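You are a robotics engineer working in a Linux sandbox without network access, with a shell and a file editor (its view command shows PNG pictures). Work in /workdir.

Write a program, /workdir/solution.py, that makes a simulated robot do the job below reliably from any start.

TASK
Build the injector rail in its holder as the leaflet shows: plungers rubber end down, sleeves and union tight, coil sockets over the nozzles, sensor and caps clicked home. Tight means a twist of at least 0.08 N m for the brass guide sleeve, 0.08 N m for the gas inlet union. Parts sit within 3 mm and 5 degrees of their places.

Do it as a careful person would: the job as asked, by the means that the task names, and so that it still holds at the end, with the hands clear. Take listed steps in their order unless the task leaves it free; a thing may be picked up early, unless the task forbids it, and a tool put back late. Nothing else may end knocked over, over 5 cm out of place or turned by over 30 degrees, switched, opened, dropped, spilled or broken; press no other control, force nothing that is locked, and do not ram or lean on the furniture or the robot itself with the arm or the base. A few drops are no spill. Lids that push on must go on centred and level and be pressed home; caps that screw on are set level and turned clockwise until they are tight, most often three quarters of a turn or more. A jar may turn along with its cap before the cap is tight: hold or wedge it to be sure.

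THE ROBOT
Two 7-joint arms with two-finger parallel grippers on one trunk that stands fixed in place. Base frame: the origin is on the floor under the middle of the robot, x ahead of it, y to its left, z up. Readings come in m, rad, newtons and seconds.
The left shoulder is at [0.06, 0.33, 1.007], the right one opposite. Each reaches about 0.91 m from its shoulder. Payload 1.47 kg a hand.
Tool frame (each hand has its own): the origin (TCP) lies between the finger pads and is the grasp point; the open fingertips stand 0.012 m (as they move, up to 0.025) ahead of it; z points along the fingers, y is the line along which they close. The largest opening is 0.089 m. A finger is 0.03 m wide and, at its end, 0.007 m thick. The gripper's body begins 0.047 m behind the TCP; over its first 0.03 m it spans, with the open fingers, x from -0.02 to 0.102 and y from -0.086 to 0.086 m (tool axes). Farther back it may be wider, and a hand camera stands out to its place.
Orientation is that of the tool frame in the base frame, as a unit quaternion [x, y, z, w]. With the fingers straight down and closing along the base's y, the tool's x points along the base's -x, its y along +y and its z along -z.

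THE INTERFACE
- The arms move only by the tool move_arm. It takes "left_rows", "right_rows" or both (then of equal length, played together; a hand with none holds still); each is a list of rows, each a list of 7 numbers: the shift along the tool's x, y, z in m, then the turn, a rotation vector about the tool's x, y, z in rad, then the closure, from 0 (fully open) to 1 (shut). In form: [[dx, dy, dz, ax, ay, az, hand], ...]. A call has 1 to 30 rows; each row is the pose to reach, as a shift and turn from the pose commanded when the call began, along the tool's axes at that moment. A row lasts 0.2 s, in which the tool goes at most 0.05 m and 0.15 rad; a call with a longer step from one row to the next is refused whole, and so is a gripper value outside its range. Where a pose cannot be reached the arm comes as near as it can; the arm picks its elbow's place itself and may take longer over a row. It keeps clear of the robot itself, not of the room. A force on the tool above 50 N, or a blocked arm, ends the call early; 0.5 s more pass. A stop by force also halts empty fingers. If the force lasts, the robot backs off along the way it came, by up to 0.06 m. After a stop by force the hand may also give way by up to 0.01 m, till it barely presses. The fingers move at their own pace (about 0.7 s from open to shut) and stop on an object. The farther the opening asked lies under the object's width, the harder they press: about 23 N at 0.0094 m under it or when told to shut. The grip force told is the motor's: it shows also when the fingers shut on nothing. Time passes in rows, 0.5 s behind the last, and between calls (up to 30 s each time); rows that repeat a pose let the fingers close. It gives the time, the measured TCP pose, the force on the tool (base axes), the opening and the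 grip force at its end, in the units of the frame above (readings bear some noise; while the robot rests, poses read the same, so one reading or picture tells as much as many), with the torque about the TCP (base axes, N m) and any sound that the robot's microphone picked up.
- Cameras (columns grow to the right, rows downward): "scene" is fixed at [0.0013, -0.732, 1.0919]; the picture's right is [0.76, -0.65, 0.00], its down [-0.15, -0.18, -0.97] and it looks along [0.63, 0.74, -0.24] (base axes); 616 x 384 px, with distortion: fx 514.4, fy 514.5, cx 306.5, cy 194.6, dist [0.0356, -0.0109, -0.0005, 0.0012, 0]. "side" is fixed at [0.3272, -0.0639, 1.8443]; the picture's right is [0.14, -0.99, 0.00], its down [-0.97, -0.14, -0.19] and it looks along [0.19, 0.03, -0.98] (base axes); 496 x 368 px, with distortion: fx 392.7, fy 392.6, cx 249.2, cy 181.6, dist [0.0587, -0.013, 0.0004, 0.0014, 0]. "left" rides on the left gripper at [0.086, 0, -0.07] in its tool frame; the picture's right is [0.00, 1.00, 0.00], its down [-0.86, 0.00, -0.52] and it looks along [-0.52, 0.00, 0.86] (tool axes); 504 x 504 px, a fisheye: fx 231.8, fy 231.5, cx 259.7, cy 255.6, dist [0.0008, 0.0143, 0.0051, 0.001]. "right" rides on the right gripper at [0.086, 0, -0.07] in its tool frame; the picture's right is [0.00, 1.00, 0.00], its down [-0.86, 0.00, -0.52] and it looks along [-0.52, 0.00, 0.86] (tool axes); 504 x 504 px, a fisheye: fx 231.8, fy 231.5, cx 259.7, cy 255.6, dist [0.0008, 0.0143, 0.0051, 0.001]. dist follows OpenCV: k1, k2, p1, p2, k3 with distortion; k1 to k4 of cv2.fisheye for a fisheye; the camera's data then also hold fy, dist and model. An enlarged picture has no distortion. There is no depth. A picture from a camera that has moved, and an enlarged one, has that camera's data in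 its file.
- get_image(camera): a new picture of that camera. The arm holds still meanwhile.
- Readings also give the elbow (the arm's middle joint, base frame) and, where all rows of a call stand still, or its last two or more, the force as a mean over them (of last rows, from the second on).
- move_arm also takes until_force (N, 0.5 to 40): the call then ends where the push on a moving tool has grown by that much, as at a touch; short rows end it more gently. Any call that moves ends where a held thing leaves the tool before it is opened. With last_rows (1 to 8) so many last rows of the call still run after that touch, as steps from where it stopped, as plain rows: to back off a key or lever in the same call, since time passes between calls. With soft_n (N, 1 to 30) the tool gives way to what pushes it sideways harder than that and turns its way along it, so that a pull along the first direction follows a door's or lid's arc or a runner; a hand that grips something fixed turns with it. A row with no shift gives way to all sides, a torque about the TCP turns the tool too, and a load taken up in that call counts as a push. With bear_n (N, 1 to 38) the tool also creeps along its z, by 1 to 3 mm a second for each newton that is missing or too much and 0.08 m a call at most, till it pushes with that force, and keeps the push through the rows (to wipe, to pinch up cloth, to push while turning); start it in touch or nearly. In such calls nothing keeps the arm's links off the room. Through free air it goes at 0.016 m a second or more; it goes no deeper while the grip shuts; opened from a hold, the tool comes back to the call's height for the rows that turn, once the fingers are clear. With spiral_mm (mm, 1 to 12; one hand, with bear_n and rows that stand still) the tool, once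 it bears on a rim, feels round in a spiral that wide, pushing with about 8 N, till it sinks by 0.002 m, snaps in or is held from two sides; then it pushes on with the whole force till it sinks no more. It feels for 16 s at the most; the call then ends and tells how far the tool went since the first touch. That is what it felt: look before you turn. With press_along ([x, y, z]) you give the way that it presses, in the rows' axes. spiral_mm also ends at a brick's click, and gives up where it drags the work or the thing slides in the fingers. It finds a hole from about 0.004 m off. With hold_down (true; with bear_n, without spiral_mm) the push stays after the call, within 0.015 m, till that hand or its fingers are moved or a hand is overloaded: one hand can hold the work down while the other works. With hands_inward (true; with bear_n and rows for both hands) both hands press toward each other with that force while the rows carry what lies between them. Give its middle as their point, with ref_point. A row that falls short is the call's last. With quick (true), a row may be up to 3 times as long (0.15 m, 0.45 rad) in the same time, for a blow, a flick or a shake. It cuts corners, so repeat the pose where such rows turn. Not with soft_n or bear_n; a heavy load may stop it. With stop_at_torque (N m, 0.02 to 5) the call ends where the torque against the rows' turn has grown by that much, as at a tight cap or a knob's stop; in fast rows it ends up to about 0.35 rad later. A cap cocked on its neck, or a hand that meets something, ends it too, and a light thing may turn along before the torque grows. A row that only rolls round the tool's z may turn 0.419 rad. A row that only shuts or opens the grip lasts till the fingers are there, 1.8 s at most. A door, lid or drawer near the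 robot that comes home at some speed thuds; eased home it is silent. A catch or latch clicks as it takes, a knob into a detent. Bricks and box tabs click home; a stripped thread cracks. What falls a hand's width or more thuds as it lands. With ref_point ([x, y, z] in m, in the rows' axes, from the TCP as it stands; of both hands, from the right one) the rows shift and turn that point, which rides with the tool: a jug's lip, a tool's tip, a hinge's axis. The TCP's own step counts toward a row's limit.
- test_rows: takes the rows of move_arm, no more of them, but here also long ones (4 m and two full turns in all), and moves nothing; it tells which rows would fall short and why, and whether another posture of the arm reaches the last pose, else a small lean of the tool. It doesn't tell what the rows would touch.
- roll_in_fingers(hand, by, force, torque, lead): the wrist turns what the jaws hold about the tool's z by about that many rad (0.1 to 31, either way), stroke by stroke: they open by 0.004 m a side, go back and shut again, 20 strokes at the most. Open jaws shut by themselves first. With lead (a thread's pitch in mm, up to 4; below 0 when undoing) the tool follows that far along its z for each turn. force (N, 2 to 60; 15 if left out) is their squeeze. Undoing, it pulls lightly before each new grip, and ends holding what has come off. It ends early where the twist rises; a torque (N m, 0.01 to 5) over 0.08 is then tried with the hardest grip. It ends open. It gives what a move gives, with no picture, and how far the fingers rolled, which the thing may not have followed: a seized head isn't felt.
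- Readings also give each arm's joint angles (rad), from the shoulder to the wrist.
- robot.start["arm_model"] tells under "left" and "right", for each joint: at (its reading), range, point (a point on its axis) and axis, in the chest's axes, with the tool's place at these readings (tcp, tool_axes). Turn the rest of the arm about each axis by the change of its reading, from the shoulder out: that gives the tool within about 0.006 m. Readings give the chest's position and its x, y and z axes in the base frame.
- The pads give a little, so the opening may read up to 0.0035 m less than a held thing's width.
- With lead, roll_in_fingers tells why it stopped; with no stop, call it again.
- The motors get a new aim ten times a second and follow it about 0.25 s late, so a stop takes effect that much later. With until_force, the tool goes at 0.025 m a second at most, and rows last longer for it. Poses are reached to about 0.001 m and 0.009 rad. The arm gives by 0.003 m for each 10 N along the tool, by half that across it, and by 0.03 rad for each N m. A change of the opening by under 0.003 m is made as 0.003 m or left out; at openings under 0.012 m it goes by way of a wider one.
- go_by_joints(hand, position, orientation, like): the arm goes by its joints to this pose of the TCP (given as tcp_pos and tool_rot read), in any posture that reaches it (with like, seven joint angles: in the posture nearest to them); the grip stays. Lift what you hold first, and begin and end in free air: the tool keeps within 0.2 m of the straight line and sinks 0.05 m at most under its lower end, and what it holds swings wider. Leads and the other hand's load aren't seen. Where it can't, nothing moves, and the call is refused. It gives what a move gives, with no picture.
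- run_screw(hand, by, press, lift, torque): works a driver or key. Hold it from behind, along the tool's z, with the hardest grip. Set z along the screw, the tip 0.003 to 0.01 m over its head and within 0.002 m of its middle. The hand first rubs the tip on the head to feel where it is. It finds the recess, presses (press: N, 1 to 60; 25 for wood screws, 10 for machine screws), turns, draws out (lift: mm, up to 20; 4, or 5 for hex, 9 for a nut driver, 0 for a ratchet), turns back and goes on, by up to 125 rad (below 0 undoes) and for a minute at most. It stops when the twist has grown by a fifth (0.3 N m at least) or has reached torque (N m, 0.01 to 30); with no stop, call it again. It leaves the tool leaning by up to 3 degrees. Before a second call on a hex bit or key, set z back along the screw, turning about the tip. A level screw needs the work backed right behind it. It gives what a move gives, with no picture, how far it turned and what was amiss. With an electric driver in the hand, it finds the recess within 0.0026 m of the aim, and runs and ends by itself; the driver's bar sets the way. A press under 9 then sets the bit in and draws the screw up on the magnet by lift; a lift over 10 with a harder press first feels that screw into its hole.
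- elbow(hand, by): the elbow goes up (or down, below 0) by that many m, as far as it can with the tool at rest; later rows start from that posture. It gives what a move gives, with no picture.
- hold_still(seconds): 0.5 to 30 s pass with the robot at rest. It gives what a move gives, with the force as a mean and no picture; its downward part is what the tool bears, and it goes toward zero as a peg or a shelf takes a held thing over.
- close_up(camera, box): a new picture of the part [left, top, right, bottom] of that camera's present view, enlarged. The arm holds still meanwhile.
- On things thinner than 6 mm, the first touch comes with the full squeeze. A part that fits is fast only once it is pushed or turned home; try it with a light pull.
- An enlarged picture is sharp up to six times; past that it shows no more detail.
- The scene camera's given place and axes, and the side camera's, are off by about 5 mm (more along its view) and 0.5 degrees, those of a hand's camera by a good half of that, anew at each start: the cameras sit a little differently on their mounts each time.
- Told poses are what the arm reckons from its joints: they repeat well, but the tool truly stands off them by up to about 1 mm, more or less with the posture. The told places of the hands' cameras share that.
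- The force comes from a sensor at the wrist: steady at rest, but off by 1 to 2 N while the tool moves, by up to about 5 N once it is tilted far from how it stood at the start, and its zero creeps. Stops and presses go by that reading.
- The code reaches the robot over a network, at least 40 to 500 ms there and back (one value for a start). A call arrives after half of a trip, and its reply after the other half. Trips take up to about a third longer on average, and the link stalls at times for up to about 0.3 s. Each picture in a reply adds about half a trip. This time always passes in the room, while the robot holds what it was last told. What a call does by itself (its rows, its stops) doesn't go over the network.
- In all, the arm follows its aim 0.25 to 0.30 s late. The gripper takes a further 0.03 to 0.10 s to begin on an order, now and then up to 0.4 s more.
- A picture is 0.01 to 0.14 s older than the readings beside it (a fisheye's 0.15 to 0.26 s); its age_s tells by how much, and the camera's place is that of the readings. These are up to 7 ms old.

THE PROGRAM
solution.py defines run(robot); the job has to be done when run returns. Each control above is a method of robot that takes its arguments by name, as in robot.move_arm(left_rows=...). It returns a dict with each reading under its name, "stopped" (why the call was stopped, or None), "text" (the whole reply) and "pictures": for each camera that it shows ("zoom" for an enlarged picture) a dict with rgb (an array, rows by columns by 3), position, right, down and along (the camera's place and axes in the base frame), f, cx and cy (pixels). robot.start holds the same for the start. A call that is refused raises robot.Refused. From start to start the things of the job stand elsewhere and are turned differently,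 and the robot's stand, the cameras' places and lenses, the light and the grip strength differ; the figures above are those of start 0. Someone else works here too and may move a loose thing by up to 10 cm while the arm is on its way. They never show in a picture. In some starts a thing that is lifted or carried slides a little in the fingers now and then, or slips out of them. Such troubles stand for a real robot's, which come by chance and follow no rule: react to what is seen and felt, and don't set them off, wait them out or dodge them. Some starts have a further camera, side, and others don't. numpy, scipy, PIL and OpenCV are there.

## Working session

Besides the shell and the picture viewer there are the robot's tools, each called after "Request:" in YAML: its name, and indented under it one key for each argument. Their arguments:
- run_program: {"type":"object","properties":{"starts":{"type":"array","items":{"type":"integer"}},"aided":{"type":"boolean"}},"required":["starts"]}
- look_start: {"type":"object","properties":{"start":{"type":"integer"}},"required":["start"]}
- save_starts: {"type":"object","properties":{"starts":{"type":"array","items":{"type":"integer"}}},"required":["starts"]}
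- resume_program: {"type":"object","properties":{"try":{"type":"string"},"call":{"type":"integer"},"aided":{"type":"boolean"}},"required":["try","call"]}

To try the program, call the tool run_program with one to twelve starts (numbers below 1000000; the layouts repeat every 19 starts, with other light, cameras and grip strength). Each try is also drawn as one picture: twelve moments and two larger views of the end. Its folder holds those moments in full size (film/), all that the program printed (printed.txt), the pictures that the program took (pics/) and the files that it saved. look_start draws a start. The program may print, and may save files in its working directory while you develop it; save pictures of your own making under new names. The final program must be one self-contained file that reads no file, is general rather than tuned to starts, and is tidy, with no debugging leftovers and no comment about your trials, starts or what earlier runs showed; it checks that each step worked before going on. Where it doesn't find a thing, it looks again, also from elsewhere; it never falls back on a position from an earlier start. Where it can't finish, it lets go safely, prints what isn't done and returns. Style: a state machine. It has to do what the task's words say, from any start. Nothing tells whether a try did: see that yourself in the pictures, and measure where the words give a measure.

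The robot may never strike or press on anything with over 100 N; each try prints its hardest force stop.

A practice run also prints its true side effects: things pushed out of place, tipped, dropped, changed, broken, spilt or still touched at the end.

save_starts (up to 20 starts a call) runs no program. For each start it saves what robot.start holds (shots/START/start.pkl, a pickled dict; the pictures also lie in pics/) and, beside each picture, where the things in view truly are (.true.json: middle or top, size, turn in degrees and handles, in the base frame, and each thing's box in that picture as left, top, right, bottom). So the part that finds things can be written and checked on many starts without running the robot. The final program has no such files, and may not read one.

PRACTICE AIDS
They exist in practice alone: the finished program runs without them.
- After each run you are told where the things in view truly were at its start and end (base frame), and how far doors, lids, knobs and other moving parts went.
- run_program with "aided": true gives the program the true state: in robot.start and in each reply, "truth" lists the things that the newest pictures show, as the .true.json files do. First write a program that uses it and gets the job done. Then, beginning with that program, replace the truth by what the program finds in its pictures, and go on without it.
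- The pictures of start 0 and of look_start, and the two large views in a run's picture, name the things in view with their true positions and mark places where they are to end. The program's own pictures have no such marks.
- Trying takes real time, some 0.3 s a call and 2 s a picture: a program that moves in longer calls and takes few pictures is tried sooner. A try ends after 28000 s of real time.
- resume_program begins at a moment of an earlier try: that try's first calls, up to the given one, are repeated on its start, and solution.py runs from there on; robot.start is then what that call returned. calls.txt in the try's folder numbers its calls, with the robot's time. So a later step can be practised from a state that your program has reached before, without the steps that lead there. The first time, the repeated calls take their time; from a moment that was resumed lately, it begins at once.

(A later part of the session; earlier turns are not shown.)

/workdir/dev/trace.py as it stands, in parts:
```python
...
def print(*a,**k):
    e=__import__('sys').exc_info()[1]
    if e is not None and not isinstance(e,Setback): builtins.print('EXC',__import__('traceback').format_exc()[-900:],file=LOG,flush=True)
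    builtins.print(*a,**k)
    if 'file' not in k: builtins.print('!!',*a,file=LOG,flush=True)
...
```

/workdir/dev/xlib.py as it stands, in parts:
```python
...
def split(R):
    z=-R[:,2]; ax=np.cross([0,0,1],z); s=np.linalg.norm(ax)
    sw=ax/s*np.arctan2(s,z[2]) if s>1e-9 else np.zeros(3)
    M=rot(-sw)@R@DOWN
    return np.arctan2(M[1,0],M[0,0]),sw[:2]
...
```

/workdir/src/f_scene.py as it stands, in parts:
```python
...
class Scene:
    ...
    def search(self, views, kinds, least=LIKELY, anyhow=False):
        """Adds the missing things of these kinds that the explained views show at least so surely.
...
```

Request:
run_program:
  starts: [69,70,71,72,73,74,75,76,77,78,79,80]

```text
start 69: the program ran to its end; ended at 1569 s after 655 calls; force stops 0; side effects: none; picture: runs/036_start69/film.png
truly, at the start (base frame, m): injector rail middle [0.499, -0.006, 0.755], turned -57.0 degrees; injector plunger middle [0.569, 0.334, 0.758], turned -32.0 degrees; injector coil middle [0.751, 0.328, 0.755], turned 8.0 degrees; injector plunger middle [0.685, 0.33, 0.768], turned -90.0 degrees; injector coil middle [0.55, 0.171, 0.755], turned -152.0 degrees; injector plunger middle [0.685, 0.294, 0.768], turned -90.0 degrees; injector coil middle [0.745, 0.027, 0.755], turned 104.0 degrees; injector plunger middle [0.685, 0.258, 0.768], turned -90.0 degrees; injector coil middle [0.684, -0.054, 0.755], turned -139.0 degrees; brass guide sleeve middle [0.808, -0.285, 0.75], turned -138.0 degrees; coil retaining cap middle [0.621, 0.482, 0.746], turned -17.0 degrees; brass guide sleeve middle [0.689, -0.127, 0.75], turned 148.0 degrees; coil retaining cap middle [0.471, 0.144, 0.746], turned -44.0 degrees; brass guide sleeve middle [0.642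, -0.263, 0.75], turned 0.0 degrees; coil retaining cap middle [0.542, -0.338, 0.746], turned -122.0 degrees; brass guide sleeve middle [0.533, -0.281, 0.75], turned 135.0 degrees
truly, at the end (base frame, m): injector rail middle [0.626, 0.05, 0.763], turned -90.0 degrees; injector plunger middle [0.635, -0.013, 0.78], turned -28.0 degrees; injector coil middle [0.629, -0.013, 0.802], turned -90.0 degrees; injector plunger middle [0.635, 0.029, 0.78], turned -95.0 degrees; injector coil middle [0.629, 0.113, 0.802], turned -91.0 degrees; injector plunger middle [0.635, 0.071, 0.78], turned -97.0 degrees; injector coil middle [0.629, 0.029, 0.802], turned -89.0 degrees; injector plunger middle [0.635, 0.113, 0.78], turned -84.0 degrees; injector coil middle [0.629, 0.071, 0.802], turned -89.0 degrees; brass guide sleeve middle [0.635, 0.071, 0.799], turned -7.0 degrees; coil retaining cap middle [0.635, 0.071, 0.824], turned -22.0 degrees; brass guide sleeve middle [0.635, -0.013, 0.799], turned -25.0 degrees; coil retaining cap middle [0.635, 0.113, 0.824], turned -30.0 degrees; brass guide sleeve middle [0.635, 0.029, 0.799], turned 125.0 degrees; coil retaining cap middle [0.635, 0.029, 0.824], turned -124.0 degrees; brass guide sleeve middle [0.635, 0.113, 0.799], turned -39.0 degrees
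put_down: a coil slipped out of the fingers
grasp: a coil slipped out of the fingers
align: a cap slipped out of the fingers
The injector rail is built.
real 944 s, cpu 70 s

start 70: the program ran to its end; ended at 1306 s after 602 calls; force stops 0; side effects: none; picture: runs/036_start70/film.png
truly, at the start (base frame, m): injector rail middle [0.484, 0.031, 0.755], turned 134.0 degrees; injector plunger middle [0.668, 0.422, 0.758], turned -104.0 degrees; injector coil middle [0.713, 0.268, 0.755], turned -98.0 degrees; injector plunger middle [0.614, 0.273, 0.768], turned -71.0 degrees; injector coil middle [0.737, 0.107, 0.755], turned -167.0 degrees; injector plunger middle [0.626, 0.239, 0.768], turned -71.0 degrees; injector coil middle [0.521, -0.12, 0.755], turned -134.0 degrees; injector plunger middle [0.665, 0.16, 0.758], turned 5.0 degrees; injector coil middle [0.769, -0.05, 0.755], turned -59.0 degrees; brass guide sleeve middle [0.433, -0.11, 0.75], turned -172.0 degrees; coil retaining cap middle [0.627, 0.403, 0.746], turned 97.0 degrees; brass guide sleeve middle [0.66, -0.223, 0.75], turned -26.0 degrees; coil retaining cap middle [0.72, 0.019, 0.746], turned 90.0 degrees; brass guide sleeve middle [0.445, -0.294, 0.75], turned -166.0 degrees; coil retaining cap middle [0.71, -0.384, 0.746], turned 43.0 degrees; brass guide sleeve middle [0.498, -0.199, 0.75], turned 134.0 degrees
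truly, at the end (base frame, m): injector rail middle [0.626, 0.0, 0.763], turned -90.0 degrees; injector plunger middle [0.635, -0.063, 0.78], turned -101.0 degrees; injector coil middle [0.629, 0.022, 0.802], turned -90.0 degrees; injector plunger middle [0.635, -0.021, 0.78], turned -81.0 degrees; injector coil middle [0.629, 0.064, 0.802], turned -93.0 degrees; injector plunger middle [0.635, 0.021, 0.78], turned -77.0 degrees; injector coil middle [0.629, -0.063, 0.802], turned -90.0 degrees; injector plunger middle [0.635, 0.063, 0.78], turned 1.0 degrees; injector coil middle [0.629, -0.021, 0.802], turned -90.0 degrees; brass guide sleeve middle [0.635, 0.063, 0.799], turned 46.0 degrees; coil retaining cap middle [0.635, 0.063, 0.824], turned 96.0 degrees; brass guide sleeve middle [0.635, -0.063, 0.799], turned 119.0 degrees; coil retaining cap middle [0.635, 0.021, 0.824], turned 150.0 degrees; brass guide sleeve middle [0.635, 0.021, 0.799], turned 45.0 degrees; coil retaining cap middle [0.635, -0.021, 0.824], turned 40.0 degrees; brass guide sleeve middle [0.635, -0.021, 0.799], turned -45.0 degrees
The injector rail is built.
real 858 s, cpu 64 s

start 71: the program ran to its end; ended at 1362 s after 641 calls; force stops 0; side effects: none; picture: runs/036_start71/film.png
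truly, at the start (base frame, m): injector rail middle [0.382, 0.153, 0.755], turned -34.0 degrees; injector plunger middle [0.361, 0.447, 0.758], turned -90.0 degrees; injector coil middle [0.418, 0.362, 0.755], turned -170.0 degrees; injector plunger middle [0.52, 0.364, 0.758], turned 129.0 degrees; injector coil middle [0.638, 0.226, 0.755], turned 180.0 degrees; injector plunger middle [0.611, 0.295, 0.758], turned -149.0 degrees; injector coil middle [0.312, -0.091, 0.755], turned -76.0 degrees; injector plunger middle [0.576, 0.192, 0.758], turned -31.0 degrees; injector coil middle [0.732, -0.207, 0.755], turned 53.0 degrees; brass guide sleeve middle [0.646, -0.001, 0.75], turned 117.0 degrees; coil retaining cap middle [0.444, 0.537, 0.746], turned -108.0 degrees; brass guide sleeve middle [0.636, -0.071, 0.75], turned -21.0 degrees; coil retaining cap middle [0.602, 0.111, 0.746], turned -170.0 degrees; brass guide sleeve middle [0.452, -0.074, 0.75], turned -147.0 degrees; coil retaining cap middle [0.428, -0.173, 0.746], turned -141.0 degrees; brass guide sleeve middle [0.539, -0.053, 0.75], turned -11.0 degrees
truly, at the end (base frame, m): injector rail middle [0.526, 0.15, 0.763], turned -90.0 degrees; injector plunger middle [0.535, 0.087, 0.78], turned -87.0 degrees; injector coil middle [0.529, 0.171, 0.802], turned -92.0 degrees; injector plunger middle [0.536, 0.129, 0.78], turned 135.0 degrees; injector coil middle [0.529, 0.213, 0.802], turned -91.0 degrees; injector plunger middle [0.536, 0.171, 0.78], turned -147.0 degrees; injector coil middle [0.529, 0.129, 0.802], turned -91.0 degrees; injector plunger middle [0.535, 0.213, 0.78], turned -31.0 degrees; injector coil middle [0.53, 0.087, 0.802], turned -91.0 degrees; brass guide sleeve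 middle [0.535, 0.129, 0.799], turned -31.0 degrees; coil retaining cap middle [0.535, 0.213, 0.824], turned -104.0 degrees; brass guide sleeve middle [0.535, 0.171, 0.799], turned -105.0 degrees; coil retaining cap middle [0.535, 0.087, 0.824], turned -165.0 degrees; brass guide sleeve middle [0.535, 0.213, 0.799], turned 45.0 degrees; coil retaining cap middle [0.535, 0.129, 0.824], turned -139.0 degrees; brass guide sleeve middle [0.535, 0.087, 0.799], turned -45.0 degrees
grasp: a sleeve slipped out of the fingers
put_down: a union slipped out of the fingers
The injector rail is built.
real 891 s, cpu 73 s

start 72: the program ran to its end; ended at 1390 s after 639 calls; force stops 0; side effects: none; picture: runs/036_start72/film.png
truly, at the start (base frame, m): injector rail middle [0.415, 0.0, 0.755], turned 125.0 degrees; injector plunger middle [0.635, 0.316, 0.768], turned -90.0 degrees; injector coil middle [0.381, 0.265, 0.755], turned 146.0 degrees; injector plunger middle [0.635, 0.28, 0.768], turned -90.0 degrees; injector coil middle [0.677, 0.082, 0.755], turned 103.0 degrees; injector plunger middle [0.68, 0.176, 0.758], turned -56.0 degrees; injector coil middle [0.534, -0.324, 0.755], turned 61.0 degrees; injector plunger middle [0.497, 0.195, 0.758], turned 141.0 degrees; injector coil middle [0.694, -0.028, 0.755], turned 158.0 degrees; brass guide sleeve middle [0.663, -0.208, 0.75], turned 107.0 degrees; coil retaining cap middle [0.54, 0.436, 0.746], turned 100.0 degrees; brass guide sleeve middle [0.72, -0.34, 0.75], turned 36.0 degrees; coil retaining cap middle [0.417, 0.187, 0.746], turned -44.0 degrees; brass guide sleeve middle [0.405, -0.244, 0.75], turned -148.0 degrees; coil retaining cap middle [0.43, -0.384, 0.746],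 turned 31.0 degrees; brass guide sleeve middle [0.614, -0.31, 0.75], turned -87.0 degrees
truly, at the end (base frame, m): injector rail middle [0.575, 0.0, 0.763], turned -90.0 degrees; injector plunger middle [0.585, -0.063, 0.78], turned -101.0 degrees; injector coil middle [0.579, -0.021, 0.802], turned -90.0 degrees; injector plunger middle [0.585, -0.021, 0.78], turned -89.0 degrees; injector coil middle [0.579, -0.063, 0.802], turned -90.0 degrees; injector plunger middle [0.585, 0.063, 0.78], turned -45.0 degrees; injector coil middle [0.579, 0.021, 0.802], turned -90.0 degrees; injector plunger middle [0.585, 0.021, 0.78], turned 139.0 degrees; injector coil middle [0.579, 0.063, 0.802], turned -90.0 degrees; brass guide sleeve middle [0.585, 0.063, 0.799], turned -96.0 degrees; coil retaining cap middle [0.585, -0.021, 0.824], turned 96.0 degrees; brass guide sleeve middle [0.585, -0.021, 0.799], turned 120.0 degrees; coil retaining cap middle [0.585, 0.021, 0.824], turned -46.0 degrees; brass guide sleeve middle [0.585, 0.021, 0.799], turned 30.0 degrees; coil retaining cap middle [0.585, -0.063, 0.824], turned 28.0 degrees; brass guide sleeve middle [0.585, -0.063, 0.799], turned 120.0 degrees
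grasp: a rail slipped out of the fingers
approach: a sensor is not where it was
The injector rail is built.
real 874 s, cpu 69 s

start 73: the program ran to its end; ended at 1521 s after 716 calls; force stops 0; side effects: none; picture: runs/036_start73/film.png
truly, at the start (base frame, m): injector rail middle [0.526, -0.059, 0.755], turned -138.0 degrees; injector plunger middle [0.82, 0.286, 0.746], turned -85.0 degrees; injector coil middle [0.58, 0.327, 0.755], turned -69.0 degrees; injector plunger middle [0.761, 0.209, 0.768], turned -91.0 degrees; injector coil middle [0.537, 0.129, 0.755], turned 127.0 degrees; injector plunger middle [0.76, 0.173, 0.768], turned -91.0 degrees; injector coil middle [0.76, -0.119, 0.755], turned 161.0 degrees; injector plunger middle [0.682, 0.118, 0.746], turned -170.0 degrees; injector coil middle [0.533, -0.382, 0.755], turned -54.0 degrees; brass guide sleeve middle [0.854, -0.376, 0.75], turned -175.0 degrees; coil retaining cap middle [0.661, 0.192, 0.746], turned -3.0 degrees; brass guide sleeve middle [0.791, -0.249, 0.75], turned 73.0 degrees; coil retaining cap middle [0.705, 0.15, 0.746], turned -82.0 degrees; brass guide sleeve middle [0.711, -0.283, 0.75], turned -101.0 degrees; coil retaining cap middle [0.576, -0.447, 0.746], turned 51.0 degrees; brass guide sleeve middle [0.672, -0.45, 0.75], turned -139.0 degrees
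truly, at the end (base frame, m): injector rail middle [0.676, -0.05, 0.763], turned -90.0 degrees; injector plunger middle [0.685, -0.029, 0.78], turned -116.0 degrees; injector coil middle [0.679, 0.013, 0.802], turned -90.0 degrees; injector plunger middle [0.685, -0.071, 0.78], turned -119.0 degrees; injector coil middle [0.679, -0.071, 0.802], turned -91.0 degrees; injector plunger middle [0.685, 0.013, 0.78], turned -86.0 degrees; injector coil middle [0.679, -0.029, 0.802], turned -90.0 degrees; injector plunger middle [0.685, -0.113, 0.78], turned -177.0 degrees; injector coil middle [0.679, -0.113, 0.802], turned -89.0 degrees; brass guide sleeve middle [0.685, -0.071, 0.799], turned -59.0 degrees; coil retaining cap middle [0.685, -0.029, 0.824], turned -4.0 degrees; brass guide sleeve middle [0.685, 0.013, 0.799], turned -45.0 degrees; coil retaining cap middle [0.685, 0.013, 0.824], turned -86.0 degrees; brass guide sleeve middle [0.685, -0.113, 0.799], turned 79.0 degrees; coil retaining cap middle [0.685, -0.071, 0.824], turned 52.0 degrees; brass guide sleeve middle [0.685, -0.029, 0.799], turned -39.0 degrees
approach: a union is not where it was
The injector rail is built.
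real 954 s, cpu 78 s

start 74: the program ran to its end; ended at 1367 s after 636 calls; force stops 0; side effects: none; picture: runs/036_start74/film.png
truly, at the start (base frame, m): injector rail middle [0.484, 0.052, 0.755], turned 91.0 degrees; injector plunger middle [0.694, 0.331, 0.768], turned -58.0 degrees; injector coil middle [0.533, 0.284, 0.755], turned 170.0 degrees; injector plunger middle [0.713, 0.3, 0.768], turned -58.0 degrees; injector coil middle [0.682, 0.091, 0.755], turned -87.0 degrees; injector plunger middle [0.732, 0.27, 0.768], turned -58.0 degrees; injector coil middle [0.67, 0.023, 0.755], turned 46.0 degrees; injector plunger middle [0.751, 0.239, 0.768], turned -58.0 degrees; injector coil middle [0.338, -0.106, 0.755], turned -95.0 degrees; brass guide sleeve middle [0.671, -0.091, 0.75], turned 33.0 degrees; coil retaining cap middle [0.549, 0.417, 0.746], turned -2.0 degrees; brass guide sleeve middle [0.552, -0.407, 0.75], turned -119.0 degrees; coil retaining cap middle [0.341, 0.029, 0.746], turned -34.0 degrees; brass guide sleeve middle [0.683, -0.319, 0.75], turned -4.0 degrees; coil retaining cap middle [0.69, -0.212, 0.746], turned 164.0 degrees; brass guide sleeve middle [0.496, -0.226, 0.75], turned 172.0 degrees
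truly, at the end (base frame, m): injector rail middle [0.575, -0.001, 0.763], turned -90.0 degrees; injector plunger middle [0.585, -0.063, 0.78], turned -67.0 degrees; injector coil middle [0.579, 0.063, 0.802], turned -90.0 degrees; injector plunger middle [0.585, -0.021, 0.78], turned -58.0 degrees; injector coil middle [0.579, -0.022, 0.802], turned -90.0 degrees; injector plunger middle [0.585, 0.02, 0.78], turned -60.0 degrees; injector coil middle [0.579, -0.063, 0.802], turned -90.0 degrees; injector plunger middle [0.585, 0.063, 0.78], turned -62.0 degrees; injector coil middle [0.579, 0.02, 0.802], turned -89.0 degrees; brass guide sleeve middle [0.585, -0.021, 0.799], turned -60.0 degrees; coil retaining cap middle [0.585, -0.021, 0.824], turned -1.0 degrees; brass guide sleeve middle [0.585, -0.063, 0.799], turned -30.0 degrees; coil retaining cap middle [0.585, 0.021, 0.824], turned -38.0 degrees; brass guide sleeve middle [0.585, 0.021, 0.799], turned 165.0 degrees; coil retaining cap middle [0.585, -0.063, 0.824], turned 165.0 degrees; brass guide sleeve middle [0.585, 0.063, 0.799], turned 59.0 degrees
grasp: a union slipped out of the fingers
The injector rail is built.
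real 896 s, cpu 77 s

start 75: the program ran to its end; ended at 1397 s after 587 calls; force stops 0; side effects: none; picture: runs/036_start75/film.png
truly, at the start (base frame, m): injector rail middle [0.403, -0.028, 0.755], turned -99.0 degrees; injector plunger middle [0.531, 0.327, 0.758], turned -95.0 degrees; injector coil middle [0.602, 0.3, 0.755], turned 151.0 degrees; injector plunger middle [0.76, 0.313, 0.768], turned -95.0 degrees; injector coil middle [0.549, 0.159, 0.755], turned -161.0 degrees; injector plunger middle [0.756, 0.277, 0.768], turned -95.0 degrees; injector coil middle [0.542, -0.335, 0.755], turned 14.0 degrees; injector plunger middle [0.677, 0.232, 0.758], turned -128.0 degrees; injector coil middle [0.564, -0.182, 0.755], turned -46.0 degrees; brass guide sleeve middle [0.564, -0.113, 0.75], turned -77.0 degrees; coil retaining cap middle [0.614, 0.362, 0.746], turned 105.0 degrees; brass guide sleeve middle [0.729, 0.132, 0.75], turned 46.0 degrees; coil retaining cap middle [0.542, 0.078, 0.746], turned -92.0 degrees; brass guide sleeve middle [0.572, -0.42, 0.75], turned 8.0 degrees; coil retaining cap middle [0.482, -0.109, 0.746], turned -96.0 degrees; brass guide sleeve middle [0.739, 0.015, 0.75], turned -61.0 degrees
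truly, at the end (base frame, m): injector rail middle [0.625, 0.049, 0.763], turned -90.0 degrees; injector plunger middle [0.635, -0.013, 0.78], turned -103.0 degrees; injector coil middle [0.629, 0.112, 0.802], turned -91.0 degrees; injector plunger middle [0.635, 0.029, 0.78], turned -99.0 degrees; injector coil middle [0.629, 0.029, 0.802], turned -89.0 degrees; injector plunger middle [0.635, 0.071, 0.78], turned -108.0 degrees; injector coil middle [0.629, 0.07, 0.802], turned -90.0 degrees; injector plunger middle [0.635, 0.113, 0.78], turned -129.0 degrees; injector coil middle [0.629, -0.013, 0.802], turned -89.0 degrees; brass guide sleeve middle [0.635, -0.014, 0.799], turned 111.0 degrees; coil retaining cap middle [0.635, 0.07, 0.824], turned 105.0 degrees; brass guide sleeve middle [0.635, 0.07, 0.799], turned -135.0 degrees; coil retaining cap middle [0.635, -0.014, 0.824], turned -91.0 degrees; brass guide sleeve middle [0.635, 0.028, 0.799], turned -45.0 degrees; coil retaining cap middle [0.635, 0.112, 0.824], turned -97.0 degrees; brass guide sleeve middle [0.635, 0.112, 0.799], turned 60.0 degrees
The injector rail is built.
real 884 s, cpu 77 s

start 76: the program ran to its end; ended at 1358 s after 632 calls; force stops 0; side effects: none; picture: runs/036_start76/film.png
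truly, at the start (base frame, m): injector rail middle [0.556, -0.151, 0.755], turned 10.0 degrees; injector plunger middle [0.583, 0.321, 0.758], turned 164.0 degrees; injector coil middle [0.654, 0.348, 0.755], turned 4.0 degrees; injector plunger middle [0.753, 0.324, 0.768], turned -93.0 degrees; injector coil middle [0.539, 0.23, 0.755], turned 92.0 degrees; injector plunger middle [0.751, 0.288, 0.768], turned -93.0 degrees; injector coil middle [0.744, -0.369, 0.755], turned -18.0 degrees; injector plunger middle [0.653, 0.231, 0.758], turned 112.0 degrees; injector coil middle [0.49, -0.288, 0.755], turned 179.0 degrees; brass guide sleeve middle [0.742, -0.242, 0.75], turned 157.0 degrees; coil retaining cap middle [0.456, 0.183, 0.746], turned -43.0 degrees; brass guide sleeve middle [0.532, -0.231, 0.75], turned -177.0 degrees; coil retaining cap middle [0.611, 0.035, 0.746], turned -103.0 degrees; brass guide sleeve middle [0.646, -0.354, 0.75], turned 20.0 degrees; coil retaining cap middle [0.534, 0.089, 0.746], turned 132.0 degrees; brass guide sleeve middle [0.815, -0.146, 0.75], turned 180.0 degrees
truly, at the end (base frame, m): injector rail middle [0.676, 0.05, 0.763], turned -90.0 degrees; injector plunger middle [0.686, -0.013, 0.78], turned 158.0 degrees; injector coil middle [0.679, 0.113, 0.802], turned -91.0 degrees; injector plunger middle [0.685, 0.029, 0.78], turned -100.0 degrees; injector coil middle [0.679, 0.071, 0.802], turned -89.0 degrees; injector plunger middle [0.685, 0.071, 0.78], turned -93.0 degrees; injector coil middle [0.679, 0.029, 0.802], turned -89.0 degrees; injector plunger middle [0.685, 0.113, 0.78], turned 113.0 degrees; injector coil middle [0.68, -0.013, 0.802], turned -90.0 degrees; brass guide sleeve middle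 [0.685, 0.113, 0.799], turned -46.0 degrees; coil retaining cap middle [0.685, 0.029, 0.824], turned -43.0 degrees; brass guide sleeve middle [0.685, 0.071, 0.799], turned 60.0 degrees; coil retaining cap middle [0.685, 0.113, 0.824], turned -101.0 degrees; brass guide sleeve middle [0.685, 0.029, 0.799], turned 106.0 degrees; coil retaining cap middle [0.685, 0.071, 0.824], turned 134.0 degrees; brass guide sleeve middle [0.685, -0.013, 0.799], turned -60.0 degrees
verify: the sensor is not home
The injector rail is built.
real 876 s, cpu 82 s

start 77: the program ran to its end; ended at 1605 s after 709 calls; force stops 0; side effects: none; picture: runs/036_start77/film.png
truly, at the start (base frame, m): injector rail middle [0.483, 0.054, 0.755], turned -136.0 degrees; injector plunger middle [0.679, 0.3, 0.768], turned -93.0 degrees; injector coil middle [0.79, 0.309, 0.755], turned -52.0 degrees; injector plunger middle [0.678, 0.264, 0.768], turned -93.0 degrees; injector coil middle [0.73, 0.082, 0.755], turned 126.0 degrees; injector plunger middle [0.676, 0.228, 0.768], turned -93.0 degrees; injector coil middle [0.476, -0.284, 0.755], turned 75.0 degrees; injector plunger middle [0.62, 0.141, 0.758], turned 66.0 degrees; injector coil middle [0.425, -0.17, 0.755], turned -55.0 degrees; brass guide sleeve middle [0.655, -0.46, 0.75], turned 140.0 degrees; coil retaining cap middle [0.764, 0.219, 0.746], turned -11.0 degrees; brass guide sleeve middle [0.69, -0.196, 0.75], turned -50.0 degrees; coil retaining cap middle [0.524, -0.087, 0.746], turned 85.0 degrees; brass guide sleeve middle [0.672, -0.338, 0.75], turned 4.0 degrees; coil retaining cap middle [0.869, -0.32, 0.746], turned -122.0 degrees; brass guide sleeve middle [0.723, -0.071, 0.75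], turned -28.0 degrees
truly, at the end (base frame, m): injector rail middle [0.625, -0.05, 0.763], turned -90.0 degrees; injector plunger middle [0.635, -0.113, 0.78], turned -99.0 degrees; injector coil middle [0.629, -0.071, 0.802], turned -90.0 degrees; injector plunger middle [0.635, -0.071, 0.78], turned -87.0 degrees; injector coil middle [0.629, 0.013, 0.802], turned -89.0 degrees; injector plunger middle [0.635, -0.029, 0.78], turned -99.0 degrees; injector coil middle [0.629, -0.029, 0.802], turned -91.0 degrees; injector plunger middle [0.635, 0.013, 0.78], turned 69.0 degrees; injector coil middle [0.629, -0.113, 0.802], turned -90.0 degrees; brass guide sleeve middle [0.635, 0.013, 0.799], turned -45.0 degrees; coil retaining cap middle [0.635, 0.013, 0.824], turned -13.0 degrees; brass guide sleeve middle [0.635, -0.113, 0.799], turned 139.0 degrees; coil retaining cap middle [0.635, -0.113, 0.824], turned 80.0 degrees; brass guide sleeve middle [0.635, -0.029, 0.799], turned 121.0 degrees; coil retaining cap middle [0.635, -0.071, 0.824], turned 177.0 degrees; brass guide sleeve middle [0.635, -0.071, 0.799], turned 120.0 degrees
approach: a coil is not where it was
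The injector rail is built.
real 975 s, cpu 76 s

start 78: the program ran to its end; ended at 1586 s after 679 calls; force stops 0; side effects: none; picture: runs/036_start78/film.png
truly, at the start (base frame, m): injector rail middle [0.479, 0.059, 0.755], turned -87.0 degrees; injector plunger middle [0.576, 0.394, 0.768], turned -89.0 degrees; injector coil middle [0.779, 0.438, 0.755], turned -149.0 degrees; injector plunger middle [0.576, 0.358, 0.768], turned -89.0 degrees; injector coil middle [0.705, 0.137, 0.755], turned -170.0 degrees; injector plunger middle [0.577, 0.322, 0.768], turned -89.0 degrees; injector coil middle [0.367, 0.192, 0.755], turned -171.0 degrees; injector plunger middle [0.69, 0.292, 0.758], turned 19.0 degrees; injector coil middle [0.649, 0.047, 0.755], turned -95.0 degrees; brass guide sleeve middle [0.764, -0.169, 0.75], turned 101.0 degrees; coil retaining cap middle [0.419, 0.4, 0.746], turned 67.0 degrees; brass guide sleeve middle [0.405, -0.185, 0.75], turned 46.0 degrees; coil retaining cap middle [0.333, 0.138, 0.746], turned 87.0 degrees; brass guide sleeve middle [0.601, -0.27, 0.75], turned 21.0 degrees; coil retaining cap middle [0.62, -0.335, 0.746], turned -132.0 degrees; brass guide sleeve middle [0.476, -0.095, 0.75], turned 5.0 degrees
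truly, at the end (base frame, m): injector rail middle [0.576, 0.099, 0.763], turned -90.0 degrees; injector plunger middle [0.586, 0.036, 0.78], turned -74.0 degrees; injector coil middle [0.58, 0.037, 0.802], turned -90.0 degrees; injector plunger middle [0.586, 0.079, 0.78], turned -85.0 degrees; injector coil middle [0.58, 0.121, 0.802], turned -90.0 degrees; injector plunger middle [0.586, 0.121, 0.78], turned -79.0 degrees; injector coil middle [0.58, 0.078, 0.802], turned -89.0 degrees; injector plunger middle [0.585, 0.163, 0.78], turned 14.0 degrees; injector coil middle [0.58, 0.162, 0.802], turned -90.0 degrees; brass guide sleeve middle [0.585, 0.162, 0.799], turned -105.0 degrees; coil retaining cap middle [0.585, 0.078, 0.824], turned 71.0 degrees; brass guide sleeve middle [0.585, 0.078, 0.799], turned -44.0 degrees; coil retaining cap middle [0.585, 0.12, 0.824], turned 75.0 degrees; brass guide sleeve middle [0.585, 0.12, 0.799], turned -147.0 degrees; coil retaining cap middle [0.585, 0.036, 0.824], turned -133.0 degrees; brass guide sleeve middle [0.585, 0.036, 0.799], turned 151.0 degrees
align: a sleeve slipped out of the fingers
inspect: the coil A has shifted
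inspect: the coil B has shifted
The injector rail is built.
real 995 s, cpu 72 s

start 79: the program ran to its end; ended at 1733 s after 792 calls; force stops 0; side effects: none; picture: runs/036_start79/film.png
truly, at the start (base frame, m): injector rail middle [0.531, -0.019, 0.755], turned -6.0 degrees; injector plunger middle [0.686, 0.381, 0.758], turned -136.0 degrees; injector coil middle [0.591, 0.401, 0.755], turned 94.0 degrees; injector plunger middle [0.774, 0.269, 0.768], turned -85.0 degrees; injector coil middle [0.633, 0.265, 0.755], turned -46.0 degrees; injector plunger middle [0.581, 0.321, 0.758], turned -168.0 degrees; injector coil middle [0.882, -0.166, 0.755], turned 115.0 degrees; injector plunger middle [0.78, 0.197, 0.768], turned -85.0 degrees; injector coil middle [0.488, -0.26, 0.755], turned 90.0 degrees; brass guide sleeve middle [0.77, -0.024, 0.75], turned 56.0 degrees; coil retaining cap middle [0.491, 0.249, 0.746], turned 76.0 degrees; brass guide sleeve middle [0.843, -0.271, 0.75], turned 83.0 degrees; coil retaining cap middle [0.615, 0.096, 0.746], turned 161.0 degrees; brass guide sleeve middle [0.499, -0.115, 0.75], turned 168.0 degrees; coil retaining cap middle [0.731, -0.379, 0.746], turned -60.0 degrees; brass guide sleeve middle [0.792, -0.18, 0.75], turned -68.0 degrees
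truly, at the end (base frame, m): injector rail middle [0.676, 0.05, 0.763], turned -90.0 degrees; injector plunger middle [0.685, 0.07, 0.78], turned -139.0 degrees; injector coil middle [0.679, 0.029, 0.802], turned -89.0 degrees; injector plunger middle [0.685, -0.013, 0.78], turned -90.0 degrees; injector coil middle [0.679, 0.07, 0.802], turned -89.0 degrees; injector plunger middle [0.685, 0.112, 0.78], turned -174.0 degrees; injector coil middle [0.679, -0.013, 0.802], turned -90.0 degrees; injector plunger middle [0.685, 0.029, 0.78], turned -24.0 degrees; injector coil middle [0.679, 0.112, 0.802], turned -91.0 degrees; brass guide sleeve middle [0.685, -0.014, 0.799], turned -60.0 degrees; coil retaining cap middle [0.685, 0.07, 0.824], turned 73.0 degrees; brass guide sleeve middle [0.685, 0.028, 0.799], turned -179.0 degrees; coil retaining cap middle [0.685, 0.112, 0.824], turned -171.0 degrees; brass guide sleeve middle [0.685, 0.112, 0.799], turned 50.0 degrees; coil retaining cap middle [0.685, 0.028, 0.824], turned -61.0 degrees; brass guide sleeve middle [0.685, 0.07, 0.799], turned 45.0 degrees
grasp: a rail slipped out of the fingers
align: a plunger slipped out of the fingers
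grasp: a sleeve slipped out of the fingers
grasp: a sleeve slipped out of the fingers
approach: a coil is not where it was
The injector rail is built.
real 1054 s, cpu 107 s

start 80: the program ran to its end; ended at 1636 s after 799 calls; force stops 0; side effects: none; picture: runs/036_start80/film.png
truly, at the start (base frame, m): injector rail middle [0.478, -0.075, 0.755], turned -46.0 degrees; injector plunger middle [0.597, 0.237, 0.768], turned -71.0 degrees; injector coil middle [0.726, 0.317, 0.755], turned -56.0 degrees; injector plunger middle [0.609, 0.203, 0.768], turned -71.0 degrees; injector coil middle [0.631, 0.014, 0.755], turned 73.0 degrees; injector plunger middle [0.621, 0.169, 0.768], turned -71.0 degrees; injector coil middle [0.767, -0.346, 0.755], turned 152.0 degrees; injector plunger middle [0.704, 0.09, 0.766], turned 13.0 degrees; injector coil middle [0.604, -0.375, 0.755], turned -88.0 degrees; brass guide sleeve middle [0.686, -0.28, 0.75], turned -145.0 degrees; coil retaining cap middle [0.669, 0.363, 0.746], turned -73.0 degrees; brass guide sleeve middle [0.766, -0.414, 0.75], turned 1.0 degrees; coil retaining cap middle [0.552, 0.081, 0.746], turned -1.0 degrees; brass guide sleeve middle [0.534, -0.24, 0.75], turned -106.0 degrees; coil retaining cap middle [0.766, -0.051, 0.746], turned 153.0 degrees; brass guide sleeve middle [0.544, -0.324, 0.75], turned -84.0 degrees
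truly, at the end (base frame, m): injector rail middle [0.676, -0.05, 0.763], turned -90.0 degrees; injector plunger middle [0.685, -0.03, 0.78], turned -61.0 degrees; injector coil middle [0.68, 0.013, 0.802], turned -90.0 degrees; injector plunger middle [0.685, -0.071, 0.78], turned -63.0 degrees; injector coil middle [0.68, -0.114, 0.802], turned -90.0 degrees; injector plunger middle [0.685, -0.113, 0.78], turned -73.0 degrees; injector coil middle [0.679, -0.072, 0.802], turned -90.0 degrees; injector plunger middle [0.685, 0.013, 0.78], turned 12.0 degrees; injector coil middle [0.679, -0.03, 0.802], turned -88.0 degrees; brass guide sleeve middle [0.685, 0.013, 0.799], turned 69.0 degrees; coil retaining cap middle [0.685, -0.029, 0.824], turned -73.0 degrees; brass guide sleeve middle [0.685, -0.029, 0.799], turned 120.0 degrees; coil retaining cap middle [0.685, 0.013, 0.824], turned -2.0 degrees; brass guide sleeve middle [0.685, -0.113, 0.799], turned 105.0 degrees; coil retaining cap middle [0.685, -0.071, 0.824], turned 93.0 degrees; brass guide sleeve middle [0.685, -0.071, 0.799], turned 92.0 degrees
align: a plunger slipped out of the fingers
put_down: a plunger slipped out of the fingers
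inspect: the coil C has shifted
The injector rail is built.
real 1004 s, cpu 92 s
```

```bash
cd /workdir; grep -h "^!! [a-z_]*:" runs/036_*/trace.txt | sort | uniq -c; grep -l EXC runs/036_*/trace.txt; cat dev/ctx.sh; grep -n -B22 -A30 "sensor is not home" runs/036_start76/trace.txt | cut -c1-230
```

```text
      1 !! align: a cap slipped out of the fingers
      2 !! align: a plunger slipped out of the fingers
      1 !! align: a sleeve slipped out of the fingers
      2 !! approach: a coil is not where it was
      1 !! approach: a sensor is not where it was
      1 !! approach: a union is not where it was
      1 !! grasp: a coil slipped out of the fingers
      2 !! grasp: a rail slipped out of the fingers
      3 !! grasp: a sleeve slipped out of the fingers
      1 !! grasp: a union slipped out of the fingers
      1 !! inspect: the coil A has shifted
      1 !! inspect: the coil B has shifted
      1 !! inspect: the coil C has shifted
      1 !! put_down: a coil slipped out of the fingers
      1 !! put_down: a plunger slipped out of the fingers
      1 !! put_down: a union slipped out of the fingers
      1 !! verify: the sensor is not home
#!/bin/bash
# ctx.sh run [before] [after]: trace round each message
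grep -B${2:-8} -A${3:-2} -E '^!! ([a-z_]+:|There|Not)' /workdir/runs/$1/trace.txt | sed -E 's/ +/ /g; s/\[ /[/g; s/ real [0-9]+//' | cut -c1-${4:-260}
232-    work share 0.79 [0.31 0.5  0.02] [ 0.    0.01 -0.01]
233-    measure sensor load share 0.78 n 1 first 0.78 d [ 0.31 -0.14  0.34] [ 0.05  0.29 -0.  ]
234-    work share 0.80 [-0.34  0.22 -0.06] [ 0.01  0.01 -0.  ]
235-INSERT call 337 t 795 real 522
236-     338 move_arm {'until_force': 5} TOUCH w20.0 [ 0.1 -0.6  0.1] [-0.13  0.09  0.81] [0.21 0.17 0.  ]
237-    measure sensor load share 0.76 n 1 first 0.76 d [-0.07  0.15 -0.09] [ 0.03 -0.34 -0.  ]
238-FASTEN call 339 t 797 real 524
239-     340 move_arm {'until_force': 15} TOUCH w20.0 [-0.2 -0.3  0.6] [-0.31 -0.05  0.9 ] [ 0.25  0.51 -0.  ]
240-     341 move_arm {'until_force': 22} TOUCH w20.0 [-0.6 -0.1  1.3] [-0.4  -0.09  0.8 ] [ 0.25  0.51 -0.  ]
241-     342 move_arm {}  w26.4 [ 0.1 -0.4 -0.5] 
242-     343 move_arm {}  w26.4 [ 0.  -0.3 -0.6] 
243-     344 move_arm {}  w0.0 [-0.1 -0.4 -0.6] 
244-     345 move_arm {}  w0.0 [ 0.4 -0.6 -0.6] 
245-     346 move_arm {'until_force': 15} TOUCH w0.0 [-0.2 -0.2  1.8] 
246-     347 move_arm {'until_force': 24} TOUCH w0.0 [-1.9  0.5  2.9] 
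247-     348 move_arm {'until_force': 33}  w0.0 [-10.    2.6  26.7] 
248-     349 move_arm {}  w0.0 [-2.8 -0.2 15.3] 
249-     350 move_arm {}  w26.8 [ 0.2 -0.3  1.6] 
250-     351 move_arm {}  w26.8 [ 0.2 -0.3 -0.3] 
251-VERIFY call 351 t 820 real 537
252-    work share 0.80 [ 0.59 -0.01 -0.11] [ 0.    0.01 -0.05]
253-    measure sensor  share 0.73 n 1 first 0.73 d [-0.63  0.44 -0.6 ] [ 0.2  -0.19 -1.27]
254:!! verify: the sensor is not home
255-RECOVER call 352 t 820 real 537
256-SEARCH call 354 t 824 real 538
257-PLAN call 354 t 824 real 538
258-APPROACH call 354 t 824 real 539 sensor [0.69 0.15 0.05] tilt 0 left jaws 0 lean 0 open 34.0 -> sensor
259-    measure sensor  share 0.74 n 1 first 0.74 d [ 0.19 -0.24  0.21] [-0.  -0.  -0.5]
260-    work share 0.81 [-0.42 -0.06 -0.02] [-0.    0.02  0.05]
261-GRASP call 356 t 826 real 540
262-    measure sensor  share 0.79 n 1 first 0.79 d [-0.06  0.17 -0.18] [-0.   -0.01 -0.58]
263-INSERT call 359 t 830 real 542
264-     360 move_arm {'until_force': 5}  w20.0 [-0.3  0.   2.3] [-0.24 -0.24  0.56] [0.03 0.2  0.  ]
265-    measure sensor load share 0.76 n 1 first 0.76 d [ 0.13 -0.03 -0.32] [-0.02 -0.22 -0.  ]
266-FASTEN call 361 t 831 real 543
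267-     362 move_arm {'until_force': 15} TOUCH w20.0 [-0.1 -0.3  0.1] [-0.16 -0.2   0.98] [ 0.17  0.46 -0.  ]
268-     363 move_arm {'until_force': 22} TOUCH w20.0 [-0.7  0.2  1.5] [-0.25 -0.25  0.88] [ 0.17  0.46 -0.  ]
269-     364 move_arm {}  w26.4 [ 0.1  0.  -0.5] 
270-     365 move_arm {}  w26.4 [ 0.1 -0.1 -0.5] 
271-     366 move_arm {}  w0.0 [ 0.1 -0.1 -0.4] 
272-     367 move_arm {}  w0.0 [ 0.2 -0.3 -0.5] 
273-     368 move_arm {'until_force': 15} heard: snap TOUCH w0.0 [-0.1  0.  -0.6] 
274-     369 move_arm {}  w0.0 [ 0.3  0.  -0.8] 
275-     370 move_arm {}  w26.8 [ 0.3  0.  -0.8] 
276-     371 move_arm {}  w26.8 [ 0.1  0.  -0.6] 
277-VERIFY call 371 t 847 real 551
278-    work share 0.85 [ 0.15 -0.01  0.19] [ 0.    0.   -0.04]
279-    measure sensor  share 0.74 n 1 first 0.74 d [ 0.02 -0.04  0.22] [0.08 0.37 1.21]
280-PLAN call 372 t 847 real 551
281-APPROACH call 372 t 847 real 552 union [ 0.75 -0.17  0.01] tilt 97 right jaws 2 lean 10 open 27.5 -> [ 0.47 -0.02  0.01]
282-    measure union  share 0.68 n 1 first 0.68 d [-0.43  0.89 -0.7 ] [-0.67 -0.04  3.7 ]
283-GRASP call 379 t 861 real 558
284-    measure union  share 0.71 n 1 first 0.71 d [ 0.35 -0.22 -0.22] [-0.01 -0.05  0.04]
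```

```bash
cd /workdir && for s in 78 80; do n=$(grep -n "^INSPECT" runs/036_start$s/trace.txt | head -1 | cut -d: -f1); tail -n +$n runs/036_start$s/trace.txt | cut -c1-200 | head -70; echo ======; done
```

```text
INSPECT call 632 t 1504 real 953
    work share 0.66 [-0.15 -0.5  -0.13] [ 0.   -0.01  0.19]
    measure sensor  share 0.72 n 2 first 0.72 d [0.38 0.07 0.58] [-0.06 -0.97 -1.91]
    measure union  share 0.62 n 6 first 0.62 d [-0.32 -0.26 -0.11] [0.23 0.09 0.65]
    measure coil  share 0.83 n 1 first 0.83 d [ 0.23 -0.06  0.48] [0.4  0.1  7.06]
!! inspect: the coil A has shifted
    measure coil  share 0.76 n 1 first 0.76 d [-0.02 -0.05  0.34] [ 0.36 -0.22  1.92]
!! inspect: the coil B has shifted
    measure coil  share 0.78 n 1 first 0.78 d [-0.2  -0.07  0.41] [-0.    0.16  0.04]
    measure coil  share 0.77 n 1 first 0.77 d [-0.06  0.31  0.37] [ 0.1  -0.54  0.14]
    measure cap  share 0.80 n 1 first 0.80 d [ 0.06 -0.11  0.16] [0.17 0.35 0.04]
    measure cap  share 0.76 n 1 first 0.76 d [ 0.01 -0.11  0.14] [ 0.42 -0.23  0.37]
    measure cap  share 0.77 n 1 first 0.77 d [ 0.02 -0.1  -0.12] [ 0.53 -0.18  2.85]
    measure cap  share 0.75 n 1 first 0.75 d [ 0.05 -0.07 -0.13] [ 0.19 -0.16  3.14]
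PLAN call 642 t 1522 real 963
APPROACH call 642 t 1522 real 963 coil [0.58 0.16 0.06] tilt 0 left jaws 1 lean 0 open 56.7 -> coil A
    measure coil  share 0.82 n 1 first 0.82 d [-0.06  0.68 -0.32] [ 0.02 -0.   -0.08]
GRASP call 647 t 1536 real 967
    measure coil  share 0.81 n 1 first 0.81 d [-0.09  0.17 -0.1 ] [ 0.01 -0.   -0.08]
INSERT call 650 t 1542 real 970
     651 move_arm {'until_force': 5} TOUCH w42.0 [-0.3  0.2  0.5] [ 0.3  -0.64 -0.06] [-0.4  -0.06 -0.34]
    measure coil load share 0.83 n 1 first 0.83 d [ 0.31  0.18 -0.27] [ 0.25  0.74 -0.27]
FASTEN call 652 t 1543 real 972
     653 move_arm {}  w46.4 [ 0.1 -0.1  0.6] 
     654 move_arm {}  w46.4 [-0.2  0.   0.4] 
VERIFY call 654 t 1547 real 974
    work share 0.73 [ 0.07 -0.58  0.69] [-0.    0.01 -0.01]
    measure coil  share 0.84 n 1 first 0.84 d [0.36 0.32 0.09] [-0.08 -0.01  0.35]
PLAN call 655 t 1547 real 974
APPROACH call 655 t 1547 real 975 coil [0.58 0.12 0.06] tilt 0 left jaws 1 lean 0 open 56.7 -> coil B
    measure coil  share 0.84 n 1 first 0.84 d [-0.11  0.62 -0.09] [ 0.01 -0.02  0.07]
GRASP call 658 t 1550 real 976
    measure coil  share 0.81 n 1 first 0.81 d [ 0.15  0.14 -0.25] [ 0.01  0.   -0.14]
INSERT call 661 t 1555 real 979
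     662 move_arm {'until_force': 5} TOUCH w42.0 [-0.1  0.   0.6] [ 0.24 -0.19 -0.66] [ 0.19 -0.08 -0.37]
    measure coil load share 0.82 n 1 first 0.82 d [ 0.37 -0.19 -0.38] [ 0.21  0.36 -0.46]
FASTEN call 663 t 1557 real 981
     664 move_arm {}  w46.4 [-0.1  0.   0.5] 
     665 move_arm {}  w46.4 [0.1 0.  0.4] 
VERIFY call 665 t 1560 real 983
    work share 0.72 [0.1  0.03 0.34] [0.   0.   0.01]
    measure coil  share 0.84 n 1 first 0.84 d [-0.12 -0.21  0.51] [ 0.02 -0.11 -0.23]
PLAN call 666 t 1560 real 984
INSPECT call 666 t 1560 real 984
    work share 0.71 [ 0.11  0.11 -0.34] [-0.   -0.01 -0.06]
    measure sensor  share 0.68 n 2 first 0.67 d [ 0.   -0.18 -0.37] [0.32 0.3  0.79]
    measure union  share 0.65 n 6 first 0.65 d [-0.02  0.12  0.09] [-0.3   0.22  0.02]
    measure coil  share 0.78 n 1 first 0.78 d [-0.03  0.26  0.45] [-0.05 -0.28 -0.14]
    measure coil  share 0.75 n 1 first 0.75 d [0.18 0.13 0.19] [-0.18 -0.41 -0.05]
    measure coil  share 0.76 n 1 first 0.76 d [ 0.12  0.15 -0.2 ] [-0.07 -0.35 -0.04]
    measure coil  share 0.77 n 1 first 0.77 d [-0.09 -0.05 -0.02] [ 0.11 -0.21 -0.05]
    measure cap  share 0.75 n 1 first 0.75 d [-0.03 -0.18 -0.28] [ 0.46 -0.03  1.78]
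    measure cap  share 0.75 n 1 first 0.75 d [ 0.05 -0.16 -0.32] [0.73 0.37 4.87]
    measure cap  share 0.70 n 2 first 0.70 d [-0.08 -0.1   0.1 ] [0.24 0.07 2.86]
    measure cap  share 0.77 n 1 first 0.77 d [-0.14 -0.07  0.25] [-0.19  0.21  1.05]
FINISH call 675 t 1573 real 991
!! The injector rail is built.
!! real 995 s, cpu 72 s
======
INSPECT call 765 t 1581 real 974
    work share 0.73 [-0.9  -0.39  0.66] [-0.    0.01 -0.13]
    measure sensor  share 0.74 n 1 first 0.74 d [ 0.24  0.05 -0.39] [-0.27 -0.17 -1.81]
    measure union  share 0.70 n 6 first 0.70 d [-0.3  -0.19  0.14] [-0.04  0.02  0.84]
    measure coil  share 0.83 n 1 first 0.83 d [0.09 0.21 0.17] [ 0.14 -0.03 -0.03]
    measure coil  share 0.83 n 1 first 0.83 d [-0.27 -0.06  0.1 ] [ 0.12  0.02 -1.89]
    measure coil  share 0.81 n 1 first 0.81 d [0.06 0.02 0.24] [ 0.06 -0.04 -3.79]
!! inspect: the coil C has shifted
    measure coil  share 0.83 n 1 first 0.83 d [-0.11  0.16  0.47] [ 0.05 -0.12  0.04]
    measure cap  share 0.82 n 1 first 0.82 d [-0.13 -0.05 -0.22] [ 0.1  -0.14  0.12]
    measure cap  share 0.77 n 1 first 0.77 d [-0.07 -0.1  -0.04] [ 0.2  -0.16  1.77]
    measure cap  share 0.79 n 1 first 0.79 d [-0.01 -0.11 -0.09] [ 0.35 -0.09 -1.96]
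    measure cap  share 0.79 n 1 first 0.79 d [ 0.08 -0.17  0.11] [0.2  0.14 1.98]
PLAN call 775 t 1596 real 983
APPROACH call 775 t 1596 real 983 coil [ 0.68 -0.07  0.06] tilt 0 right jaws 1 lean 0 open 56.7 -> coil C
    measure coil  share 0.89 n 1 first 0.89 d [-0.6   0.43  0.43] [-0.02 -0.    0.11]
GRASP call 778 t 1602 real 986
    measure coil  share 0.86 n 1 first 0.86 d [0.02 0.01 0.31] [-0.02  0.02 -0.06]
INSERT call 781 t 1607 real 988
     782 move_arm {'until_force': 5}  w42.1 [-0.6 -0.2  6.2] [ 0.52  0.53 -0.86] [ 0.15 -0.02  0.15]
    measure coil load share 0.87 n 1 first 0.87 d [ 0.43 -0.47 -0.25] [-0.14  0.85  0.08]
FASTEN call 783 t 1608 real 991
     784 move_arm {}  w46.4 [-1.   0.9  2.2] 
     785 move_arm {}  w46.4 [-1.1  0.7  2.1] 
VERIFY call 785 t 1611 real 992
    work share 0.81 [0.47 0.36 0.02] [-0.    0.   -0.02]
    measure coil  share 0.88 n 1 first 0.88 d [-0.63  0.04  0.7 ] [-0.02  0.31 -0.04]
PLAN call 786 t 1611 real 993
INSPECT call 786 t 1611 real 993
    work share 0.78 [-0.6  -0.45  0.13] [-0.    0.01  0.  ]
    measure sensor  share 0.73 n 1 first 0.73 d [-0.11  0.02 -0.19] [-0.16  0.11 -1.62]
    measure union  share 0.70 n 6 first 0.70 d [ 0.01  0.07 -0.02] [ 0.11 -0.07 -0.53]
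    measure coil  share 0.84 n 1 first 0.84 d [-0.    0.04 -0.12] [-0.01  0.23 -0.19]
    measure coil  share 0.83 n 1 first 0.83 d [-0.01  0.04 -0.11] [ 0.02 -0.04 -0.06]
    measure coil  share 0.83 n 1 first 0.83 d [ 0.02 -0.26  0.19] [0.19 0.1  0.11]
    measure coil  share 0.82 n 1 first 0.82 d [-0.05  0.03  0.03] [ 0.16 -0.15 -0.03]
    measure cap  share 0.83 n 1 first 0.83 d [-0.07  0.03 -0.1 ] [-0.03  0.09  0.73]
    measure cap  share 0.77 n 1 first 0.77 d [ 0.03  0.06 -0.12] [0.05 0.16 1.42]
    measure cap  share 0.79 n 1 first 0.79 d [ 0.02  0.06 -0.07] [-0.02  0.1  -1.96]
    measure cap  share 0.80 n 1 first 0.80 d [0.04 0.08 0.  ] [-0.13  0.16  0.48]
FINISH call 796 t 1626 real 1002
!! The injector rail is built.
!! real 1004 s, cpu 92 s
======
```

```bash
cd /workdir && cat > dev/clicks.py <<'EOF'
import sys,glob,re,collections
C=collections.Counter(); 
for f in sorted(sum((glob.glob('runs/%s_*/trace.txt'%r) for r in sys.argv[1:]),[])):
    L=open(f).read().split('\n'); kind=None
    for i,l in enumerate(L):
        if l.startswith('APPROACH'): kind=l.split()[7]
        if l.startswith('FASTEN') and kind in('sensor','cap'):
            seq=[]; j=i+1
            while L[j].startswith(' '):
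                m=re.search(r"until_force': (\d+)",L[j])
                if m: seq.append(m.group(1)+('t' if 'w0.' in L[j] else 'h')+('*' if 'snap' in L[j] else '')+('' if 'TOUCH' in L[j] else '?'))
                j+=1
            pre='snap' in ' '.join(L[i-4:i])
            C[kind,' '.join(seq),pre]+=1
            if len(seq)>2: print(f,kind,seq)
for k,v in sorted(C.items()): print(v,k)
EOF
python dev/clicks.py 036 032 031 030 029 028 027 026 025 024; ls runs | sed 's/_.*//' | uniq -c | tr '\n' ' '; sed -n '/^ *33[6-9]\|^ *34[0-9]\|^ *36[0-9]/p' runs/036_start76/calls.txt | head -40 | cut -c1-300
```

```text
runs/024_start7/trace.txt sensor ['15h', '22h', '15t', '24t*']
      1 002       1 003       1 004       6 005       1 006       1 007       1 008       1 009      12 010       6 011       1 012       1 013       1 014       1 015       1 016       1 017       1 018       1 019       1 020       1 021       1 022       4 023      10 024       1 025       1 026       1 027       8 028       1 029      12 030       8 031      12 032       1 033       1 034       1 035      12 036 336 794.8 s move_arm
337 794.9 s close_up
338 796.8 s move_arm
339 796.9 s close_up
340 798.9 s move_arm
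341 801.2 s move_arm
342 802.2 s move_arm
343 803.9 s move_arm
344 805.3 s move_arm
345 806.5 s move_arm
346 809.5 s move_arm
347 812.5 s move_arm
348 815.7 s move_arm
349 816.9 s move_arm
360 831.2 s move_arm
361 831.3 s close_up
362 833.1 s move_arm
363 835.5 s move_arm
364 836.5 s move_arm
365 838.1 s move_arm
366 839.2 s move_arm
367 840.4 s move_arm
368 843.4 s move_arm
369 844.6 s move_armTraceback (most recent call last):
  File "/workdir/dev/clicks.py", line 6, in <module>
    if l.startswith('APPROACH'): kind=l.split()[7]
                                      ~~~~~~~~~^^^
IndexError: list index out of range
```

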